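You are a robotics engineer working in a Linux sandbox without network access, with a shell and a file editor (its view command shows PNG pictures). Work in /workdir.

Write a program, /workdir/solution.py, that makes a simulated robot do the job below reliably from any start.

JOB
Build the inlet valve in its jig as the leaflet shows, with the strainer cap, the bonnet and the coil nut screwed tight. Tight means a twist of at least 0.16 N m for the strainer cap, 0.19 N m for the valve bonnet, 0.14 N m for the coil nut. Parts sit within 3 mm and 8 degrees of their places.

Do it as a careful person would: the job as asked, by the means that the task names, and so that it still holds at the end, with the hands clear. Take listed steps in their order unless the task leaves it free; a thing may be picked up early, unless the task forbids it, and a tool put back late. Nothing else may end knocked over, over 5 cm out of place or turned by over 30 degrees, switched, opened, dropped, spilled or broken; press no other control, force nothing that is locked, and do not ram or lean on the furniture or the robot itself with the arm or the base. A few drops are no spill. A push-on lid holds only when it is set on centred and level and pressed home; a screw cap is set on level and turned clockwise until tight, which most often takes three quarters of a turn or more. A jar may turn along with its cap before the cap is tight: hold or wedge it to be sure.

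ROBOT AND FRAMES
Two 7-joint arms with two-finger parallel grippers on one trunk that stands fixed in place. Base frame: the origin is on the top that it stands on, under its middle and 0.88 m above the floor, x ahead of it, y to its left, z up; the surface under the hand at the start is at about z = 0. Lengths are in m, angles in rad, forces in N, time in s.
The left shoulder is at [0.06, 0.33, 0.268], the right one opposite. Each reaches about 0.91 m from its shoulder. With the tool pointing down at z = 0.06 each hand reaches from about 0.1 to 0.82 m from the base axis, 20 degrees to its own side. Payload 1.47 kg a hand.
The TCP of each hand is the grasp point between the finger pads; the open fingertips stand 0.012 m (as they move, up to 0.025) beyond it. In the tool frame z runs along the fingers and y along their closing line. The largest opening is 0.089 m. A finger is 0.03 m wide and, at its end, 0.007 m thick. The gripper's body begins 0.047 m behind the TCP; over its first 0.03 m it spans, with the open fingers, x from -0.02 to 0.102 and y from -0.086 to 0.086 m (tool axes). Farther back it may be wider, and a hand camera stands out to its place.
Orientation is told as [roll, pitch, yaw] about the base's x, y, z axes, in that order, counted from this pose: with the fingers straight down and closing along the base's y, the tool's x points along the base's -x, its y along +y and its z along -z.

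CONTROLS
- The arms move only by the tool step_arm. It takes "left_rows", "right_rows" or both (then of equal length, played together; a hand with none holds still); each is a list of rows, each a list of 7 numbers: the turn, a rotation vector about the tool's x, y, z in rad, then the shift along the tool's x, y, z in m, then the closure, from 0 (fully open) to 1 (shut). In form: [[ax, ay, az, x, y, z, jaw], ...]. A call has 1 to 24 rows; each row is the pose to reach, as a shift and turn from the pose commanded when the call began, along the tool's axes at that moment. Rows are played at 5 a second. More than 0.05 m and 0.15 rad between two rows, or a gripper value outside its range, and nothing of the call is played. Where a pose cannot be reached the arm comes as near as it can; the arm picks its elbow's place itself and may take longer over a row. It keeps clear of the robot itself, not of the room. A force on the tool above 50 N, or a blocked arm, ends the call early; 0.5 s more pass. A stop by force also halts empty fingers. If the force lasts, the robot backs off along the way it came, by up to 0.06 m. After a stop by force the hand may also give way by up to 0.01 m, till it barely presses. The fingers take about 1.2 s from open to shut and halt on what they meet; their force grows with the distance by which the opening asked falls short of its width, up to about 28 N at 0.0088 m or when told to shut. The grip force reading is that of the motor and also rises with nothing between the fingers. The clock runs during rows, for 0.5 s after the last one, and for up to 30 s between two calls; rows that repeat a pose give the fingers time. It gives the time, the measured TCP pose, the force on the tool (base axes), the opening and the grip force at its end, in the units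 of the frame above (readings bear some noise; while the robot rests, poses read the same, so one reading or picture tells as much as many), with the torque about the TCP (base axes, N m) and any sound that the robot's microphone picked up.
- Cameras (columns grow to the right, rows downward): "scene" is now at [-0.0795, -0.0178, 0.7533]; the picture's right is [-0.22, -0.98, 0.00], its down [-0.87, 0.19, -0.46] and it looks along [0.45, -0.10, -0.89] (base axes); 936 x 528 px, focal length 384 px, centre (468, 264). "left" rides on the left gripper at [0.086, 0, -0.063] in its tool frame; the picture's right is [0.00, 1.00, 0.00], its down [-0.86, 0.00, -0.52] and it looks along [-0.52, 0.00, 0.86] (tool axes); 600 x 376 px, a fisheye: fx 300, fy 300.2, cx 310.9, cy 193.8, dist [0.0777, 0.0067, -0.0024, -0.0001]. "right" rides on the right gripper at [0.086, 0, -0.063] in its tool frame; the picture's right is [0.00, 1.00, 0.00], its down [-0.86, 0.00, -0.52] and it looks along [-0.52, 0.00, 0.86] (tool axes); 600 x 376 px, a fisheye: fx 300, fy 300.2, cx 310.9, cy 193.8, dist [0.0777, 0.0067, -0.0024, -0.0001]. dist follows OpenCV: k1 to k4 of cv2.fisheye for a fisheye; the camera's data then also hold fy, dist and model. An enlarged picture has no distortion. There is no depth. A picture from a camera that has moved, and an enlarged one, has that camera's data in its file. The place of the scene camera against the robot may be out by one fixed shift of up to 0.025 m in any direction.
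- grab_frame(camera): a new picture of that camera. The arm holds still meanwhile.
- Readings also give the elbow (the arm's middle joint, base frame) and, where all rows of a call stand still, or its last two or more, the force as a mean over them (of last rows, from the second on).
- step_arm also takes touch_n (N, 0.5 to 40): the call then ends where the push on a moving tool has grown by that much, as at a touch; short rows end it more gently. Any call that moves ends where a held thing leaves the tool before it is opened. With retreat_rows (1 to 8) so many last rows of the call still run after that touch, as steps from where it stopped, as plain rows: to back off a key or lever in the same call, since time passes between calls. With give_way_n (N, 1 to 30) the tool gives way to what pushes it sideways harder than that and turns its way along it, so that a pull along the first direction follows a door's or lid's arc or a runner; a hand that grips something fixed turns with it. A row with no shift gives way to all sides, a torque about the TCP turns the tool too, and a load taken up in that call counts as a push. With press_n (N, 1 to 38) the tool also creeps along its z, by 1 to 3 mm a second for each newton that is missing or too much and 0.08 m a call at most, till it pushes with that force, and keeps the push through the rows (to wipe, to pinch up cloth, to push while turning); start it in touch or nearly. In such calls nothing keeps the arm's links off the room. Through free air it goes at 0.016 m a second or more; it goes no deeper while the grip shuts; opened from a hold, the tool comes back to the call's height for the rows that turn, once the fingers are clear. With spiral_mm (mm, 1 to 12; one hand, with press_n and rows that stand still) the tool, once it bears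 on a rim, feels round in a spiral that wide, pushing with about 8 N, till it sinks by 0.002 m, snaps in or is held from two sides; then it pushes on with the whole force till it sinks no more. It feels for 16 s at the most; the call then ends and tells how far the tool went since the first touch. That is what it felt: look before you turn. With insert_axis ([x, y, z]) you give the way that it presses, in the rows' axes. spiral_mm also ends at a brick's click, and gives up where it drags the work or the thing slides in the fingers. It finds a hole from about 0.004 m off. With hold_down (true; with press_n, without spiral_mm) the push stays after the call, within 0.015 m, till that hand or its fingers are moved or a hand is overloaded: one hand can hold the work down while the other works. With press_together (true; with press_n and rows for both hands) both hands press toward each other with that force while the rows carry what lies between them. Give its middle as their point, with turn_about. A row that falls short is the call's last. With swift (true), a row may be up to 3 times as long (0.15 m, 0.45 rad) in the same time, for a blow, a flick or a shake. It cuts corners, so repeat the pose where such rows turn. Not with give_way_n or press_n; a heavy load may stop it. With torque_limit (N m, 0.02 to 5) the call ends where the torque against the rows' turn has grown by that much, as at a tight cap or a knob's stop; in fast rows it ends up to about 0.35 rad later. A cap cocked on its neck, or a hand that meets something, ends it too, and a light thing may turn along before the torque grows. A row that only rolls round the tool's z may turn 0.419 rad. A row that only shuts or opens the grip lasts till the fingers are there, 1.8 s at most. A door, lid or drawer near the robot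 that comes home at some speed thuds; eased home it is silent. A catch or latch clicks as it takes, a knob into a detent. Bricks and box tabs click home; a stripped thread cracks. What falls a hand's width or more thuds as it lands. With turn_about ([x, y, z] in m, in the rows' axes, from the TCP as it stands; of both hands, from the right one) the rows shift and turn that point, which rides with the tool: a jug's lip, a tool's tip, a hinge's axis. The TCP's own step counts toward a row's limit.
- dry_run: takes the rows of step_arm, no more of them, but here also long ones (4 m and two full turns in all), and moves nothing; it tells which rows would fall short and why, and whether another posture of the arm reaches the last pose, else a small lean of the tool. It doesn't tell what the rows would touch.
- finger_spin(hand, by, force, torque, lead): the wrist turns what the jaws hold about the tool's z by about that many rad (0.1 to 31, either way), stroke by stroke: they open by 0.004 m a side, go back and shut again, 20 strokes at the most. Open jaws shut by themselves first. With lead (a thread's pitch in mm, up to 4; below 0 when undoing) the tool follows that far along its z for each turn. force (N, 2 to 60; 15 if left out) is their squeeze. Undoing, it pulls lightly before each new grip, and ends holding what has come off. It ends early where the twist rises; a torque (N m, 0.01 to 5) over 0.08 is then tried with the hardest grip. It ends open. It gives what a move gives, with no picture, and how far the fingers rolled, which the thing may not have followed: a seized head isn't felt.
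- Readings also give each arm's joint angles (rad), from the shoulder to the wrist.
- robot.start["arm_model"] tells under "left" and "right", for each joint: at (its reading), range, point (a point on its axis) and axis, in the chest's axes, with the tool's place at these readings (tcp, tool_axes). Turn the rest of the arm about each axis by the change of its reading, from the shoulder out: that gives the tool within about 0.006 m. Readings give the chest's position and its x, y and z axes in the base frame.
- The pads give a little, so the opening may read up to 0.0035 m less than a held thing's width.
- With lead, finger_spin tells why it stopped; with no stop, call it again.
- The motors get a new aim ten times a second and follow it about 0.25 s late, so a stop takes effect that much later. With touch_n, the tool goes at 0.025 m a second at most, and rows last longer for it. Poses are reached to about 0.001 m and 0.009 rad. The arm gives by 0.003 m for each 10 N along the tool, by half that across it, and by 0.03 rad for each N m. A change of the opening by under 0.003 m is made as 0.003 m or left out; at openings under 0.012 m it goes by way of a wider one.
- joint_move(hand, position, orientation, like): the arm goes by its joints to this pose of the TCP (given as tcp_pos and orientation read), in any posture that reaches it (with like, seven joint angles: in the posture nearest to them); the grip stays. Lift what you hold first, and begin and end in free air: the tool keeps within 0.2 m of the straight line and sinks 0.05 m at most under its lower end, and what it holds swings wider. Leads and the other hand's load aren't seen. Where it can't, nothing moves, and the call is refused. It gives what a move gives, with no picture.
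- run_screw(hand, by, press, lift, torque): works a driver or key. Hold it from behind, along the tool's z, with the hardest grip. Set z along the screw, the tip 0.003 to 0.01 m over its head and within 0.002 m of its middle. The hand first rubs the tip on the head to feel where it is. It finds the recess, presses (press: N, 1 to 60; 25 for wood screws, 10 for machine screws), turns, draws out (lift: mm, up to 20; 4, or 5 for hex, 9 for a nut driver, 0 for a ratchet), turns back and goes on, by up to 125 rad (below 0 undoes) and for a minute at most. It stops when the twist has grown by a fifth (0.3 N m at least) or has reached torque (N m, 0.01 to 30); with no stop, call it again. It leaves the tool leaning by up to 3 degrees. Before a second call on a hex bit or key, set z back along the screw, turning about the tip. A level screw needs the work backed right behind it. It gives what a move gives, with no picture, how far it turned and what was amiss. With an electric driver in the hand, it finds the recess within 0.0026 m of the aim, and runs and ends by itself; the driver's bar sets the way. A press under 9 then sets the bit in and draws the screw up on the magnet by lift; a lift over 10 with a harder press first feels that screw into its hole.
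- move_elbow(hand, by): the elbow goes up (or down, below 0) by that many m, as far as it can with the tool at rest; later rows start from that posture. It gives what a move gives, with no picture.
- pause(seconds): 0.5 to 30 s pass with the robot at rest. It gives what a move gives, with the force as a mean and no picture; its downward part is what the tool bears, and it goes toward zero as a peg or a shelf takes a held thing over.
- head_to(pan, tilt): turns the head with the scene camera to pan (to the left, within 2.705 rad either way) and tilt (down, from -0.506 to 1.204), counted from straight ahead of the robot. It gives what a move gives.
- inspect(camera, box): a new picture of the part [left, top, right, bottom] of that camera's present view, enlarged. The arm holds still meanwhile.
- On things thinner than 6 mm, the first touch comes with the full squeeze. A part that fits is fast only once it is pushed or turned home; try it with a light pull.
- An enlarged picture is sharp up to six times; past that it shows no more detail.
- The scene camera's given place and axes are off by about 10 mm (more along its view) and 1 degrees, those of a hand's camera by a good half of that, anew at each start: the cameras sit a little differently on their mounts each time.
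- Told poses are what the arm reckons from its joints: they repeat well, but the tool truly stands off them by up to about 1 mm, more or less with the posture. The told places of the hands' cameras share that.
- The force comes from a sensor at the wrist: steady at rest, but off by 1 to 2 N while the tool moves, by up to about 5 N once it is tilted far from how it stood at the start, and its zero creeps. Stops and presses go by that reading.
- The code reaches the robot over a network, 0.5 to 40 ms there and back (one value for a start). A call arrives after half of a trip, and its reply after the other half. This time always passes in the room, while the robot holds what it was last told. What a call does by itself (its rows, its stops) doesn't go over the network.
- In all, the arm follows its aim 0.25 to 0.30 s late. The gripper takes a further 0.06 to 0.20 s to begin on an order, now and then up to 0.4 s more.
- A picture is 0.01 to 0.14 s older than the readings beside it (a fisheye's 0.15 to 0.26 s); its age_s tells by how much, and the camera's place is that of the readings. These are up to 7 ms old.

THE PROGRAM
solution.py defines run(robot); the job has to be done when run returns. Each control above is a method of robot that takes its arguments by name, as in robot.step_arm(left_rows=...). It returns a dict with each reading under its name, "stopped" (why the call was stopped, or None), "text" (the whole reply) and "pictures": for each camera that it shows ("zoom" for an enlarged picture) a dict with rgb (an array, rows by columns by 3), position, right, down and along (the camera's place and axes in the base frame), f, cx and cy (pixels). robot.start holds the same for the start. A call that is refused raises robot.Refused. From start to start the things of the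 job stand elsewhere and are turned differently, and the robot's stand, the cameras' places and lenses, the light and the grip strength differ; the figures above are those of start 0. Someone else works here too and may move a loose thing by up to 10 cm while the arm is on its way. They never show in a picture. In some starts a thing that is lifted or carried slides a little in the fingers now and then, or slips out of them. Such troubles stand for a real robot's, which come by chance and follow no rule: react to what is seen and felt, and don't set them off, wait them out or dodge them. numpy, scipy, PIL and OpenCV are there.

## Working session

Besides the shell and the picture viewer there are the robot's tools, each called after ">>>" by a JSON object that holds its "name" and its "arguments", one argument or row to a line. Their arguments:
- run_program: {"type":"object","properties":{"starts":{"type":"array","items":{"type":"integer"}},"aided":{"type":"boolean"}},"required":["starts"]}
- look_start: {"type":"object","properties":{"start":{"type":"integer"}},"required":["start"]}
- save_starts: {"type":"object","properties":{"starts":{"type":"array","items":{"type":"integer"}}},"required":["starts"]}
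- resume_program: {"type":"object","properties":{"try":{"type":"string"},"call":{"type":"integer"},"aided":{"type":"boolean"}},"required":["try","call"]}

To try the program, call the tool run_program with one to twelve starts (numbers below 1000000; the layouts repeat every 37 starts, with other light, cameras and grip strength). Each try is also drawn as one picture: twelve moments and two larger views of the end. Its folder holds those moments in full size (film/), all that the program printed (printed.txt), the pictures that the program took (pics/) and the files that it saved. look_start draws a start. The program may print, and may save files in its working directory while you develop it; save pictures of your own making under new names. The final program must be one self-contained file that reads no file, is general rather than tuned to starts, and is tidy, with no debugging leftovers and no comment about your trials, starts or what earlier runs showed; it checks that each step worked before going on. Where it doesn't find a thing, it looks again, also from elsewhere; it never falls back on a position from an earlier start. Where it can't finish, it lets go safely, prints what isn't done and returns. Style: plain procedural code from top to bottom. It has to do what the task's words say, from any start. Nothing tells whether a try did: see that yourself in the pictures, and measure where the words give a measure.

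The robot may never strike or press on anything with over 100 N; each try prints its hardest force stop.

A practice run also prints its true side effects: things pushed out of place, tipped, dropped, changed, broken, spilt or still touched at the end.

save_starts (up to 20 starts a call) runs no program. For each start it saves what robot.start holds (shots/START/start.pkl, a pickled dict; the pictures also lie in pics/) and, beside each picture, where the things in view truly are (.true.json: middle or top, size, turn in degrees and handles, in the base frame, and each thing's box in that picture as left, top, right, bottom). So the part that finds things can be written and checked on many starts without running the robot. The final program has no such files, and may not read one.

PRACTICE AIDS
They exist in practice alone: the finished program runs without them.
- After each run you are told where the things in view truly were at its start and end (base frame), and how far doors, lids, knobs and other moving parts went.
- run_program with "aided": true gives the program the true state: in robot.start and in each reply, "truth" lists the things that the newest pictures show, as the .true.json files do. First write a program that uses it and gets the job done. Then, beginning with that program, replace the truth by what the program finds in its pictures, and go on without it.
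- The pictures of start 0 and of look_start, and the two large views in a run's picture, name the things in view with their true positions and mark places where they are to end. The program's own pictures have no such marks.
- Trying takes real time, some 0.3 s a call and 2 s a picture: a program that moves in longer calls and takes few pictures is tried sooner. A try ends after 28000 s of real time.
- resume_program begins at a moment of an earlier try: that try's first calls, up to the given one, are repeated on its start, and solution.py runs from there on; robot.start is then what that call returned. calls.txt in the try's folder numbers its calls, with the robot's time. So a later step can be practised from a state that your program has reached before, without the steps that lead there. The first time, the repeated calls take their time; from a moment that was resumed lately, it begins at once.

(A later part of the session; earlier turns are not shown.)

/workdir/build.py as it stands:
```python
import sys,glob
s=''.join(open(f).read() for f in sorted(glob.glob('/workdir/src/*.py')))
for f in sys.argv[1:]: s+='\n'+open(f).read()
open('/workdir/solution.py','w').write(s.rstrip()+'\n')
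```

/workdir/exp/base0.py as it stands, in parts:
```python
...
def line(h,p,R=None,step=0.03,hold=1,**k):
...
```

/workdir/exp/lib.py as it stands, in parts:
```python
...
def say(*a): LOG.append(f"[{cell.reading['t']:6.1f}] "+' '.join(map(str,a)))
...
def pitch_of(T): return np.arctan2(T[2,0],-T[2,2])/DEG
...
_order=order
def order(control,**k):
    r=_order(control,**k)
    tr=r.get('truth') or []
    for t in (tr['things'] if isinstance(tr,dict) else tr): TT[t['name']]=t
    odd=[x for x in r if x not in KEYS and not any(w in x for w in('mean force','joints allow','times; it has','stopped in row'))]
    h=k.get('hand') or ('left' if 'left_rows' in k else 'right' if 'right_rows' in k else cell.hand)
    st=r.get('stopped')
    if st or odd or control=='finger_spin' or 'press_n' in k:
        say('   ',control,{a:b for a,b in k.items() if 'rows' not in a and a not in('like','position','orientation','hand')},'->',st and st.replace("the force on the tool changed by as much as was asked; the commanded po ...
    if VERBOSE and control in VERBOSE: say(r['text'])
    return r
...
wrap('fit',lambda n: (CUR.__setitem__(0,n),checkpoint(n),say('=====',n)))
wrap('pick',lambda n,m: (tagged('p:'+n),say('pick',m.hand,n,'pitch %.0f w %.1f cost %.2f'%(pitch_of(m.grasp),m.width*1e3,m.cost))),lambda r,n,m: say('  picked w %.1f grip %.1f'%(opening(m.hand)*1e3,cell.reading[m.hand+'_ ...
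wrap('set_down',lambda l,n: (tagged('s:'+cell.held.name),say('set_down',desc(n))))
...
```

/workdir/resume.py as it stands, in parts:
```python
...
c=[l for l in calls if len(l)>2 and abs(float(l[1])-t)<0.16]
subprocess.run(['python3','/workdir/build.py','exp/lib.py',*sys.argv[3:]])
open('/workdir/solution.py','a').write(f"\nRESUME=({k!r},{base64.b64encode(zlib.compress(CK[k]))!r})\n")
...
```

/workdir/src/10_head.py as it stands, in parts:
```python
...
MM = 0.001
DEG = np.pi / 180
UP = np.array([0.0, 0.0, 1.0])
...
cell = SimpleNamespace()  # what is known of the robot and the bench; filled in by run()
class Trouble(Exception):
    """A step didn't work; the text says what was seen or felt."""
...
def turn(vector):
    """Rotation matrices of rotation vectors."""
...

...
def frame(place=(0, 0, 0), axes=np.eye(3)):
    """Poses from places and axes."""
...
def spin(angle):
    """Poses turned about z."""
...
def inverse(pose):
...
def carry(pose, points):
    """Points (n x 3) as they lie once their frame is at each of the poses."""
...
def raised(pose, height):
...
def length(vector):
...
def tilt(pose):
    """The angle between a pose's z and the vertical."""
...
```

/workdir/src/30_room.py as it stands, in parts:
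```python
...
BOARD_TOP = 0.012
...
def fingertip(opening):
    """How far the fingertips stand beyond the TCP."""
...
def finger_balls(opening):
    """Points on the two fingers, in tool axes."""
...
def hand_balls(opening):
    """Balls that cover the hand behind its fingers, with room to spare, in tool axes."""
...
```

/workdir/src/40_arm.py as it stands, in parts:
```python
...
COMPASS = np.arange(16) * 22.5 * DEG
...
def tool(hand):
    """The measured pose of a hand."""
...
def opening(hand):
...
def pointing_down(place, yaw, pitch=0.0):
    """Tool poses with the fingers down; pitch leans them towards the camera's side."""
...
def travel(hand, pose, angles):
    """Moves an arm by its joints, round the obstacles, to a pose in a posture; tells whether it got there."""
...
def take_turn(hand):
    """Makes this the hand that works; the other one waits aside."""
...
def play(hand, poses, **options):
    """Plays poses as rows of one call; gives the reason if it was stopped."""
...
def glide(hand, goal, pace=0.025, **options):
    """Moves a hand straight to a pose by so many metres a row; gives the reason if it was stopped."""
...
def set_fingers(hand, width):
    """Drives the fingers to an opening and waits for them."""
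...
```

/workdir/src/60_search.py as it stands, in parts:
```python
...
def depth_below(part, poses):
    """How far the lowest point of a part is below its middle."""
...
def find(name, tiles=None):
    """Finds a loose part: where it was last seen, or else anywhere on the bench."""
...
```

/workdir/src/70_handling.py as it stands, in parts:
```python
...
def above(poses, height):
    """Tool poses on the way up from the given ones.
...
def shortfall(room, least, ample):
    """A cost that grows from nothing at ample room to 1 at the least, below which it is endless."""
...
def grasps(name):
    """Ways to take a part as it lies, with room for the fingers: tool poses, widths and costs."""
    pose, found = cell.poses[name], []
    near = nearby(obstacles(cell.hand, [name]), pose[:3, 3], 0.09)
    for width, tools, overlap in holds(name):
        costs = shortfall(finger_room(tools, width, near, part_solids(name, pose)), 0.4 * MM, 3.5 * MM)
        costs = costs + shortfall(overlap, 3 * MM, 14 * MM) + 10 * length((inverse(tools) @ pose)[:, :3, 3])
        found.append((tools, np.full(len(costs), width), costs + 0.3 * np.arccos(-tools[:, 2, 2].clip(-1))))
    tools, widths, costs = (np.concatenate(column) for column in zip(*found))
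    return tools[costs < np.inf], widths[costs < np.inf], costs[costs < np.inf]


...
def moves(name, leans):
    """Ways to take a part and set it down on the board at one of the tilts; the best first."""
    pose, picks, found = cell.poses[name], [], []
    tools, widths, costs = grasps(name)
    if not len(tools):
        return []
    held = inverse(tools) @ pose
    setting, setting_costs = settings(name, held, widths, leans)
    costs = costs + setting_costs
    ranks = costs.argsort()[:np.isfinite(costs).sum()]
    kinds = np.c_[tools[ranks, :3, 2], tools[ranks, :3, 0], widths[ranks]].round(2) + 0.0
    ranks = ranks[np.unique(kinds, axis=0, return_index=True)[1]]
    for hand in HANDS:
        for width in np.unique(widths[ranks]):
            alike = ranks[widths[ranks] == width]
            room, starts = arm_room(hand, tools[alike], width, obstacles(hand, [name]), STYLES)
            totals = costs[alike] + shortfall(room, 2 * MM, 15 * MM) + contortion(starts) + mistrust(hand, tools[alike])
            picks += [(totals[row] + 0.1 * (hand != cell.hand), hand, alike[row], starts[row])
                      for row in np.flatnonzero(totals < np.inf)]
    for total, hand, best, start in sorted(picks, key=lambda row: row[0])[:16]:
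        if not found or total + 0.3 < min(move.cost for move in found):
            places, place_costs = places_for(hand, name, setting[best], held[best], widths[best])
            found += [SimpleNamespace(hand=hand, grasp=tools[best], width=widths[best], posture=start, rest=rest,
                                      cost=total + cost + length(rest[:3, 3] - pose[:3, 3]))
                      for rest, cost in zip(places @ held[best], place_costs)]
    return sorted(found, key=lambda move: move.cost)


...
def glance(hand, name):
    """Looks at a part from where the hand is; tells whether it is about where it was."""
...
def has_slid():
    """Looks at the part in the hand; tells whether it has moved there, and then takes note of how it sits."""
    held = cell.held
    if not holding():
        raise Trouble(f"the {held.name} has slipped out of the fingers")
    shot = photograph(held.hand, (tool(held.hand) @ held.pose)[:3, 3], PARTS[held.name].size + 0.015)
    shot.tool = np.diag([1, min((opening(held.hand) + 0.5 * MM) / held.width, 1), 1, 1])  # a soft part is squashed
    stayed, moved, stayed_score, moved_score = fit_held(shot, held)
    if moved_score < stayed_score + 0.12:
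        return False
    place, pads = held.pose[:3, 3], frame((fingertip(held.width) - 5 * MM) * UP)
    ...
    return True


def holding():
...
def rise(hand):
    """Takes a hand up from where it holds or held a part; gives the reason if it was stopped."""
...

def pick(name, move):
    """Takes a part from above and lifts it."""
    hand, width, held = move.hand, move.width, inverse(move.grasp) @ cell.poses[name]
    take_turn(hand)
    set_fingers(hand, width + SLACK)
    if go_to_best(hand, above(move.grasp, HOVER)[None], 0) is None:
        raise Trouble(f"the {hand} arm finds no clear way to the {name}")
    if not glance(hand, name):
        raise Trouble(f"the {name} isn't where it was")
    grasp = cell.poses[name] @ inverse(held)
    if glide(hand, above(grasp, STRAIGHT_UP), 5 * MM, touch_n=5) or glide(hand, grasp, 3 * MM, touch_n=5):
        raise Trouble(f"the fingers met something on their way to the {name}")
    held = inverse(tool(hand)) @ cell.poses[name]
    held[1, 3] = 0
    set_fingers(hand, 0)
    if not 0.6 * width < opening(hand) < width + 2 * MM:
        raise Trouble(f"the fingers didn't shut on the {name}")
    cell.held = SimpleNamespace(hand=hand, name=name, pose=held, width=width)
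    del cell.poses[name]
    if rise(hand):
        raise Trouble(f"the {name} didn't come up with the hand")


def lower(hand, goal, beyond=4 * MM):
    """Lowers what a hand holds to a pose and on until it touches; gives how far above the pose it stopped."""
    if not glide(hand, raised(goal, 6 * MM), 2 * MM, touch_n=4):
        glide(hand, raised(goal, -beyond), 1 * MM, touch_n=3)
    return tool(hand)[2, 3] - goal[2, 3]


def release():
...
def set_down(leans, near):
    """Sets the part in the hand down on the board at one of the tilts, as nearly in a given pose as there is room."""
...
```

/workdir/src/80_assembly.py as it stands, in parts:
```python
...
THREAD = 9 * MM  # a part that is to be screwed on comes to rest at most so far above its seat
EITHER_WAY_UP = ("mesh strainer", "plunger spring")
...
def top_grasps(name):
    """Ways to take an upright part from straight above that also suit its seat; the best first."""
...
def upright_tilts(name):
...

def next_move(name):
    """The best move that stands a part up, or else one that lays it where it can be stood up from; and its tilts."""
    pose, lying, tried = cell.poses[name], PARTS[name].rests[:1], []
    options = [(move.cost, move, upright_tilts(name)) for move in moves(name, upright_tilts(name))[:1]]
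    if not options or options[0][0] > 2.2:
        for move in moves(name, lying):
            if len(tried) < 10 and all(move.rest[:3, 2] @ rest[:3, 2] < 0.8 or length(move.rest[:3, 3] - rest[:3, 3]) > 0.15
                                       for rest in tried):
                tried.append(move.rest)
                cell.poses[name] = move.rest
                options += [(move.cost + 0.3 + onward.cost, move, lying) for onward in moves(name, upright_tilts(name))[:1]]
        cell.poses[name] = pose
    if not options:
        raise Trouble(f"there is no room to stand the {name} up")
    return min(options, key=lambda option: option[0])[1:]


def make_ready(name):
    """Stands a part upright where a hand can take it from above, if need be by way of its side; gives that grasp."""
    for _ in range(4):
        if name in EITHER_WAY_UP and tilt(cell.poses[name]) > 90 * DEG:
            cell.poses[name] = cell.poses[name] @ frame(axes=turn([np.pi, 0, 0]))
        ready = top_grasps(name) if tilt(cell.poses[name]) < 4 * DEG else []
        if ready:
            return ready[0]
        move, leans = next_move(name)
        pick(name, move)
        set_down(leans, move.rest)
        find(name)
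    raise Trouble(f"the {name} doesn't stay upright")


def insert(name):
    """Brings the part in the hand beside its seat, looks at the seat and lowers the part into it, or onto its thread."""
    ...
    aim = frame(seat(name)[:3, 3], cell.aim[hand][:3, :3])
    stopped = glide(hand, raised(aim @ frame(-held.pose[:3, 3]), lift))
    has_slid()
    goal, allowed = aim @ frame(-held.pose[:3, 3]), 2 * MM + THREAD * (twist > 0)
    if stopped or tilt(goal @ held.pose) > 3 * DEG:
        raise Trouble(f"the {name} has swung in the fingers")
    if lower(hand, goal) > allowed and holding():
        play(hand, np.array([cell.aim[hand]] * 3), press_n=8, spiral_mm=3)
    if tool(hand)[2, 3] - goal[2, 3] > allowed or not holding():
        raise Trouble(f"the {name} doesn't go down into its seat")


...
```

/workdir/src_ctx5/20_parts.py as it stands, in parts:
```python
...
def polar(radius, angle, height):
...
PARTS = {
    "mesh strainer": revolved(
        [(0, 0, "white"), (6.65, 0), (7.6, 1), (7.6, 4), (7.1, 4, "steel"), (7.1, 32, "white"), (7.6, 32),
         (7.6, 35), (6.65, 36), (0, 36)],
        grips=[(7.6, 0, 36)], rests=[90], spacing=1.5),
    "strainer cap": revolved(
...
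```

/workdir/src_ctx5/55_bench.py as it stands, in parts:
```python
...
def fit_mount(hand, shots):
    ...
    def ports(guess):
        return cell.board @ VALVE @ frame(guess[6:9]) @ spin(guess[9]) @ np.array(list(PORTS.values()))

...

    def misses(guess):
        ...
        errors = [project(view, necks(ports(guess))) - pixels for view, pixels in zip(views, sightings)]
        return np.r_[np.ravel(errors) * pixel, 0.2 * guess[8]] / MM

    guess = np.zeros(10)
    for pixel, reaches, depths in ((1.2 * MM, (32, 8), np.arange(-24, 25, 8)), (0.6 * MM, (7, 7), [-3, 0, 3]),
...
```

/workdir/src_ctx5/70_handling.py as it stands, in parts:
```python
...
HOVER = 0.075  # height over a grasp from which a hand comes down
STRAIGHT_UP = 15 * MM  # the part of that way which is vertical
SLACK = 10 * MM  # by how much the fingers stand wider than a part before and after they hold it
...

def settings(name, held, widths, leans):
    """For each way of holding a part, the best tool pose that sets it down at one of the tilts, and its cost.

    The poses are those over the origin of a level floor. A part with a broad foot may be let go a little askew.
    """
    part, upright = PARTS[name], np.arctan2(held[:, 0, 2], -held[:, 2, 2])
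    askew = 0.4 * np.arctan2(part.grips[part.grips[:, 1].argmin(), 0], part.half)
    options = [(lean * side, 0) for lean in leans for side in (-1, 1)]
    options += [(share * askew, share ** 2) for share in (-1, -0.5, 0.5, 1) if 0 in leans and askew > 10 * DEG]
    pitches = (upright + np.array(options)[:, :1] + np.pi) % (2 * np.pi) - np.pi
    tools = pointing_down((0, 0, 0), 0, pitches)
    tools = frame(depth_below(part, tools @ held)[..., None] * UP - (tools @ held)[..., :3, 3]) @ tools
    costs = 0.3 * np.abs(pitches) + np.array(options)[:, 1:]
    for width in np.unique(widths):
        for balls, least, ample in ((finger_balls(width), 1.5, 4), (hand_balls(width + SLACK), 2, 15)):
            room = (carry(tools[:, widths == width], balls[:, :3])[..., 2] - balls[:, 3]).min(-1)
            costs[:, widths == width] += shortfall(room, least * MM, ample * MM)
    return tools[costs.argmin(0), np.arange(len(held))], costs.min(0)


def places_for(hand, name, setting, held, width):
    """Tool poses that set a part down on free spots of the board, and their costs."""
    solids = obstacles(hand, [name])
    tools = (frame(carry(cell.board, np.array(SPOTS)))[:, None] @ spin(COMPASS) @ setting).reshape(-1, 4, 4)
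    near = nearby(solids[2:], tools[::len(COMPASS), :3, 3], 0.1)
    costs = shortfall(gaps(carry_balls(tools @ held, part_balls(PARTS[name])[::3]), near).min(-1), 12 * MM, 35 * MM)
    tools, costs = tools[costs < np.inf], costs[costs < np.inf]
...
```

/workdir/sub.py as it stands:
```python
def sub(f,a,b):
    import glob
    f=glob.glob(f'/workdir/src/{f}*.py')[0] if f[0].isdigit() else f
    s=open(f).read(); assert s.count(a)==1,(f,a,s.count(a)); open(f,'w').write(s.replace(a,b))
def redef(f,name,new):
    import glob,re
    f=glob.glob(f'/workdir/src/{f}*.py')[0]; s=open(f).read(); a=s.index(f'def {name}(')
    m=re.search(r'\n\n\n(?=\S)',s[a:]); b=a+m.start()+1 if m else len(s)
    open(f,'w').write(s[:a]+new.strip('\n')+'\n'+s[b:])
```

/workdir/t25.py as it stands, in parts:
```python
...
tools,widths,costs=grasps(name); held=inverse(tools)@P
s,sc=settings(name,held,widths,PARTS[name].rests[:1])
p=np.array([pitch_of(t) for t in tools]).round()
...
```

```bash
cd /workdir && python3 - <<'E'
from sub import *
redef('70','holds','''
def bites(name):
    """Lines along which level jaws may shut on a part: the width, the tool's yaws and the line that the pads get.

    They run across its stretches; a part that lies flat may also be taken by its ends, if only to be moved.
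    """
    part, pose = PARTS[name], cell.poses[name]
    yaws = COMPASS if np.sin(tilt(pose)) < 0.05 else np.arctan2(pose[1, 2], pose[0, 2]) + np.array([0, np.pi])
    for radius, low, high in part.grips[part.grips[:, 0] > 5 * MM]:
        yield 2 * radius, yaws, np.outer(np.arange(low + MM / 2, high, MM), UP)
    if abs(tilt(pose) - 90 * DEG) < 5 * DEG:
        for skew in np.arange(30, 180, 30) * DEG:
            width = 2 * (part.radius * abs(np.cos(skew)) + part.half * np.sin(skew))
            yield width, yaws + skew, np.zeros((8 if np.sin(skew) > 0.9 else 4, 3))


def holds(name, width, yaws, line):
    """Tool poses at which the pads cover some of a line through a part, and how much of it."""
    part, pose, tip, span = PARTS[name], cell.poses[name], fingertip(width), np.ptp(line[:, 2]) / 2
    pitches, step = np.arange(-45, 71, 15 if len(yaws) > 2 else 5) * DEG, 2 * MM + 0.04 * part.size
    tools = pointing_down(carry(pose, line).mean(0), *np.meshgrid(yaws, pitches)).reshape(-1, 1, 4, 4)
    steps = np.meshgrid(np.arange(-0.016 - span, 0.016 + span, step), 0, np.arange(-span, 0.02 + span, step) - tip)
    tools = (tools @ frame(np.stack(steps, -1).reshape(-1, 3))).reshape(-1, 4, 4)
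    lowest = carry(tools, finger_balls(width)[[0, 8], :3])[..., 2].min(-1)
    sunk = pose[2, 3] - depth_below(part, pose) + 1.9 * MM - lowest
    tools = raised(tools, sunk.clip(0))[sunk < step]
    x, _, z = np.moveaxis(carry(inverse(tools) @ pose, line), -1, 0)
    overlap = ((np.abs(x) < 13.5 * MM) & (z < tip - 1 * MM) & (z > tip - 0.03)).sum(-1) * MM
    return tools[overlap > 3.5 * MM], overlap[overlap > 3.5 * MM]


def endwise(held):
    """Whether poses in the hand are those of a part that is held by its ends."""
    return np.abs(held[..., 1, 2]) > 0.3
''')
sub('70','''    for width, tools, overlap in holds(name):
''','''    for width, yaws, line in bites(name):
        tools, overlap = holds(name, width, yaws, line)
''')
redef('70','settings','''
def settings(name, held, widths, leans):
    """For each way of holding a part, the best tool pose that sets it down at one of the tilts, and its cost.

    The poses are those over the origin of a level floor. Where the hand has too little room, a part is let go a
    little over the floor or, if it has a broad foot, a little askew.
    """
    part = PARTS[name]
    upright = np.where(endwise(held), 90 * DEG, np.arctan2(held[:, 0, 2], -held[:, 2, 2]))
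    askew = 0.55 * np.arctan2(part.grips[part.grips[:, 1].argmin(), 0], part.half)
    options = [(lean * side, 0) for lean in leans for side in (-1, 1)]
    options += [(share * askew, 2 * share ** 2) for share in np.linspace(-1, 1, 7) if 0 in leans and askew > 13 * DEG]
    pitches = (upright + np.array(options)[:, :1] + np.pi) % (2 * np.pi) - np.pi
    tools = pointing_down((0, 0, 0), 0, pitches)
    tools = frame(depth_below(part, tools @ held)[..., None] * UP - (tools @ held)[..., :3, 3]) @ tools
    fingers, body = np.zeros((2, *pitches.shape))
    for width in np.unique(widths):
        for room, balls in ((fingers, finger_balls(width)[[0, 8]]), (body, hand_balls(width + SLACK))):
            room[:, widths == width] = (tools[:, widths == width, 2] @ np.c_[balls[:, :3], np.ones(len(balls))].T
                                        - balls[:, 3]).min(-1)
    fall = (1 * MM - np.minimum(fingers, body)).clip(0)
    costs = 0.3 * np.abs(pitches) + np.array(options)[:, 1:] + (fall / (2.5 * MM)) ** 2
    costs += shortfall(fingers + fall, 0.9 * MM, 4 * MM) + shortfall(body + fall, 0.9 * MM, 15 * MM)
    costs[(fall > 8 * MM) | (endwise(held) & (np.abs(pitches) > 0.1))] = np.inf
    return raised(tools, fall)[costs.argmin(0), np.arange(len(held))], costs.min(0)
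''')
sub('70','''    if not holding():
        raise Trouble(f"the {held.name} has slipped out of the fingers")
''','''    if not holding():
        raise Trouble(f"the {held.name} has slipped out of the fingers")
    if endwise(held.pose):
        return False
''')
redef('70','pick','''
def pick(name, move):
    """Takes a part from above and lifts it."""
    hand, width, held = move.hand, move.width, inverse(move.grasp) @ cell.poses[name]
    take_turn(hand)
    set_fingers(hand, width + SLACK)
    cell.failed.append(move)
    if not travel(hand, above(move.grasp, HOVER), move.posture):
        raise Trouble(f"the {hand} arm finds no clear way to the {name}")
    if not glance(hand, name):
        raise Trouble(f"the {name} isn't where it was")
    grasp = cell.poses[name] @ inverse(held)
    stopped = glide(hand, above(grasp, STRAIGHT_UP), 5 * MM, touch_n=5) or glide(hand, grasp, 3 * MM, touch_n=5)
    if length(tool(hand)[:3, 3] - grasp[:3, 3]) > 2.5 * MM:
        raise Trouble(f"the fingers don't get down to the {name}")
    if stopped:
        glide(hand, raised(tool(hand), 1 * MM))
    held = inverse(tool(hand)) @ cell.poses[name]
    held[1, 3] = 0
    set_fingers(hand, 0)
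    if endwise(held):
        width = max(opening(hand), 10 * MM)  # it may have turned as the jaws shut
    if not 0.6 * width < opening(hand) < width + 2 * MM:
        raise Trouble(f"the fingers didn't shut on the {name}")
    cell.held = SimpleNamespace(hand=hand, name=name, pose=held, width=width)
    del cell.poses[name]
    if rise(hand) or not holding():
        raise Trouble(f"the {name} didn't come up with the hand")
    cell.failed.pop()
''')
sub('70','''            found += [SimpleNamespace(hand=hand, grasp=tools[best], width=widths[best], posture=start, rest=rest,
                                      cost=total + cost + length(rest[:3, 3] - pose[:3, 3]))
                      for rest, cost in zip(places @ held[best], place_costs)]''','''            rests = places @ held[best]
            rests[:, 2, 3] = BOARD_TOP + depth_below(PARTS[name], rests)
            found += [SimpleNamespace(hand=hand, grasp=tools[best], width=widths[best], posture=start, rest=rest,
                                      cost=total + cost + length(rest[:3, 3] - pose[:3, 3]))
                      for rest, cost in zip(rests, place_costs)]''')
E
python3 t22.py; (timeout 500 python3 t24.py 1 90 > /tmp/a1 & timeout 500 python3 t24.py 2 90 > /tmp/a2; wait; cat /tmp/a1 /tmp/a2)
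```

```text
L 6 valve bonnet right w50 pitch 45 cost 1.11 -> tilt 113 at [0.37 0.  ] q [ 1.1 -0.4  0.1  2.9 -0.4  1.4  2.7] 11s
L 7 valve bonnet left w18 pitch -30 cost 2.31 -> tilt 6 at [ 0.37 -0.24] q [ 1.1  1.   0.3  0.9 -0.8  1.2 -1.5] 11s
L 7 mesh strainer left w15 pitch 55 cost 2.24 -> tilt 180 at [0.4  0.04] q [ 1.   0.4  0.1  2.1 -0.8  1.4  2.6] 11s
L 23 mesh strainer right w15 pitch -25 cost 1.33 -> tilt 180 at [0.4  0.04] q [0.8 0.3 0.1 2.1 0.7 0.5 1.8] 0s
L 23 plunger spring right w12 pitch -10 cost 1.88 -> tilt 90 at [ 0.34 -0.24] q [ 0.6 -0.4 -0.4  2.8  2.7 -0.8  2. ] 7s
L 35 plunger spring right w12 pitch 60 cost 3.20 -> tilt 14 at [ 0.34 -0.24] q [ 1.8  0.  -1.1  2.7 -0.8  1.3  2.8] 7s
L 31 plunger spring left w12 pitch 15 cost 1.39 -> tilt 90 at [ 0.34 -0.24] q [ 0.9  0.9  0.5  1.3 -0.4  0.8 -0.1] 7s
(1,'valve bonnet',0.1122,-0.2578,113,-37), [-0.188 -0.138] NONE 2s
(7,'coil nut',0.4044,0.0489,180,170), [0.104 0.169] right w28 pitch 60 cost 3.17 -> tilt 90 at [0.4 0. ] q [ 1.1
(9,'valve diaphragm',0.1386,0.1485,113,-90), [-0.161  0.268] left w32 pitch -25 cost 3.73 -> tilt 21 at [0.4 0. ] q [ 1.3
(1,'valve plunger',0.2565,-0.3985,90,-124), [-0.043 -0.278] left w32 pitch 10 cost 3.30 -> tilt 99 at [ 0.34 -0.24] q [ 
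(16,'coil nut',0.2050,-0.2284,180,43), [-0.095 -0.058] NONE 1s
(30,'coil nut',0.1348,-0.3797,180,31), [-0.165 -0.26 ] left w28 pitch 60 cost 4.04 -> tilt 90 at [0.34 0.  ] q [ 0.
(14,'coil nut',0.1566,0.1502,180,-26), [-0.143  0.27 ] right w28 pitch 60 cost 3.55 -> tilt 90 at [0.37 0.  ] q [ 0
(9,'plunger spring',0.2643,-0.2361,90,175), [-0.036 -0.116] left w12 pitch -5 cost 3.54 -> tilt 20 at [0.4 0. ] q [ 1.3 
(33,'plunger spring',0.4619,-0.4088,90,19), [ 0.162 -0.289] NONE 0s
(25,'plunger spring',0.2891,0.0956,90,-5), [-0.011  0.216] right w12 pitch -5 cost 3.56 -> tilt 20 at [0.4 0. ] q [ 1. 
(33,'coil nut',0.3007,-0.2790,180,104), [ 0.001 -0.159] right w28 pitch 60 cost 3.08 -> tilt 90 at [ 0.37 -0.24] q [
(33,'valve diaphragm',0.2453,-0.2858,113,49), [-0.055 -0.166] right w18 pitch -10 cost 4.02 -> tilt 32 at [0.4 0. ] q [ 0.
(20,'coil nut',0.4776,-0.0638,180,48), [0.178 0.106] right w28 pitch 60 cost 3.49 -> tilt 90 at [ 0.4  -0.05] q [
(3,'plunger spring',0.3549,-0.1742,90,126), [ 0.055 -0.054] right w12 pitch -5 cost 3.31 -> tilt 20 at [0.4 0. ] q [ 0.6
(21,'plunger spring',0.2765,0.1075,90,130), [-0.023  0.227] right w12 pitch 65 cost 3.22 -> tilt 180 at [0.3  0.04] q [ 
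(23,'valve diaphragm',0.1483,-0.3876,113,-102), [-0.152 -0.268] NONE 1s
(18,'plunger spring',0.2900,-0.3047,90,-111), [-0.01  -0.185] right w12 pitch 65 cost 3.34 -> tilt 180 at [ 0.34 -0.24] q 
(35,'valve diaphragm',0.4761,0.1630,180,176), [0.176 0.283] NONE 1s
(23,'coil nut',0.4644,-0.2051,180,57), [ 0.164 -0.085] NONE 0s
```

```bash
cd /workdir && python3 - <<'E'
from sub import *
sub('55',"frame(guess[6:9]) @ spin(guess[9])","frame([*guess[6:8], 0]) @ spin(guess[8])")
sub('55',"return np.r_[np.ravel(errors) * pixel, 0.2 * guess[8]] / MM","return np.ravel(errors) * pixel / MM")
sub('55',"guess = np.zeros(10)","guess = np.zeros(9)")
redef('80','next_move','''
def next_move(name):
    """The best move that stands a part up, or else one that puts it where that is easier; and its tilts."""
    pose, rests, tried = cell.poses[name], PARTS[name].rests, []
    options = [(move.cost, move, upright_tilts(name)) for move in moves(name, upright_tilts(name))[:1]]
    if not options or options[0][0] > 2.2:
        for move in moves(name, rests[:1]):
            unlike = all(length((move.rest - rest)[:3].T) @ [0, 0, 1, 4] > 0.65 for rest in tried)
            if unlike and len(tried) < 10 and all(move.cost + 1 < option[0] for option in options):
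                tried.append(move.rest)
                cell.poses[name] = move.rest
                options += [(move.cost + 0.3 + onward.cost, move, rests[:1])
                            for onward in moves(name, upright_tilts(name))[:1]]
        cell.poses[name] = pose
    options = options or [(move.cost, move, rests) for move in moves(name, rests)]
    if not options:
        raise Trouble(f"there is no room to take the {name}")
    return min(options, key=lambda option: option[0])[1:]
''')
redef('80','make_ready','''
def make_ready(name):
    """Stands a part upright where a hand can take it from above, if need be by way of its side; gives that grasp."""
    for moves_left in range(6, -1, -1):
        if name in EITHER_WAY_UP and tilt(cell.poses[name]) > 90 * DEG:
            cell.poses[name] = cell.poses[name] @ frame(axes=turn([np.pi, 0, 0]))
        ready = top_grasps(name) if tilt(cell.poses[name]) < 4 * DEG else []
        if ready:
            return ready[0]
        if moves_left:
            move, leans = next_move(name)
            pick(name, move)
            set_down(leans, move.rest)
            find(name)
    raise Trouble(f"the {name} doesn't stay upright")
''')
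sub('80','''    stopped = glide(hand, raised(aim @ frame(-held.pose[:3, 3]), lift))
    has_slid()
    goal, allowed = aim @ frame(-held.pose[:3, 3]), 2 * MM + THREAD * (twist > 0)
    if stopped or tilt(goal @ held.pose) > 3 * DEG:
        raise Trouble(f"the {name} has swung in the fingers")
    if lower(hand, goal) > allowed and holding():
        play(hand, np.array([cell.aim[hand]] * 3), press_n=8, spiral_mm=3)
    if tool(hand)[2, 3] - goal[2, 3] > allowed or not holding():
        raise Trouble(f"the {name} doesn't go down into its seat")
''','''    if glide(hand, raised(aim @ frame(-held.pose[:3, 3]), lift)):
        raise Trouble(f"the {name} met something on its way")
    has_slid()
    if tilt(aim @ held.pose) > 3 * DEG:
        raise Trouble(f"the {name} has swung in the fingers")
    for offset in np.r_[[0 * UP], polar(1.6 * MM, np.array([0, 180, 60, 240, 120, 300]) * DEG, 0)]:
        goal = aim @ frame(offset - held.pose[:3, 3])
        glide(hand, raised(goal, lift))
        height = lower(hand, goal)
        if not holding():
            raise Trouble(f"the {name} has slipped out of the fingers")
        if height < 4 * MM + THREAD * (twist > 0):
            return
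        lift = height + 4 * MM
    raise Trouble(f"the {name} doesn't go down into its seat")
''')
sub('exp/lib.py',"'pitch %.0f w %.1f cost %.2f'%(pitch_of(m.grasp),m.width*1e3,m.cost))","'pitch %.0f w %.1f cost %.2f'%(pitch_of(m.grasp),m.width*1e3,m.cost),m.posture.round(1))")
sub('exp/lib.py',"def order(control,**k):\n    r=_order(control,**k)","def order(control,**k):\n    try: r=_order(control,**k)\n    except cell.robot.Refused as e: say('    REFUSED',control,str(e)[:200]); raise")
E
cat t17.py; python3 t17.py 2>&1 | tail -5; python3 t16.py | tail -20; python3 build.py exp/lib.py
```

```text
from dev import *
S,T=useRun('024_start1119'); print(cell.board[:3,3],cell.board[1,0]/DEG,cell.wood)
import itertools
for k in range(3):
    shots=S[2+6*k:8+6*k]
    cell.wood['left']=np.median([tones(s.rgb[::8, ::8]) for s in shots], (0, 1, 2))
    e=fit_mount('left',shots); m=inverse(CAMERA)@cell.mount['left']; print(e*1e3,m[:3,3]*1e3,turn_vector(m[:3,:3])/DEG,cell.poses['large port'][:3,3])
    if k==0: mont([overlay(s,[(PARTS[n],cell.poses[n]) for n in PORTS]) for s in shots],3,'pics/a.png',400)
b=pickle.load(open('runs/024_start1121/cal.pkl','rb'))[0]; print(b)
0.32978878351782837 [ 0.8173 -3.4644 -5.414 ] [-0.1108  0.2354 -0.8278] [ 0.2655 -0.1488  0.0295]
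[[ 0.9999  0.011   0.      0.3007]
 [-0.011   0.9999  0.     -0.1247]
 [-0.     -0.      1.      0.    ]
 [ 0.      0.      0.      1.    ]]
1112 start -2 @8/20 eased 5 1 [-2.  4. 33. 87.] 0.1s
```

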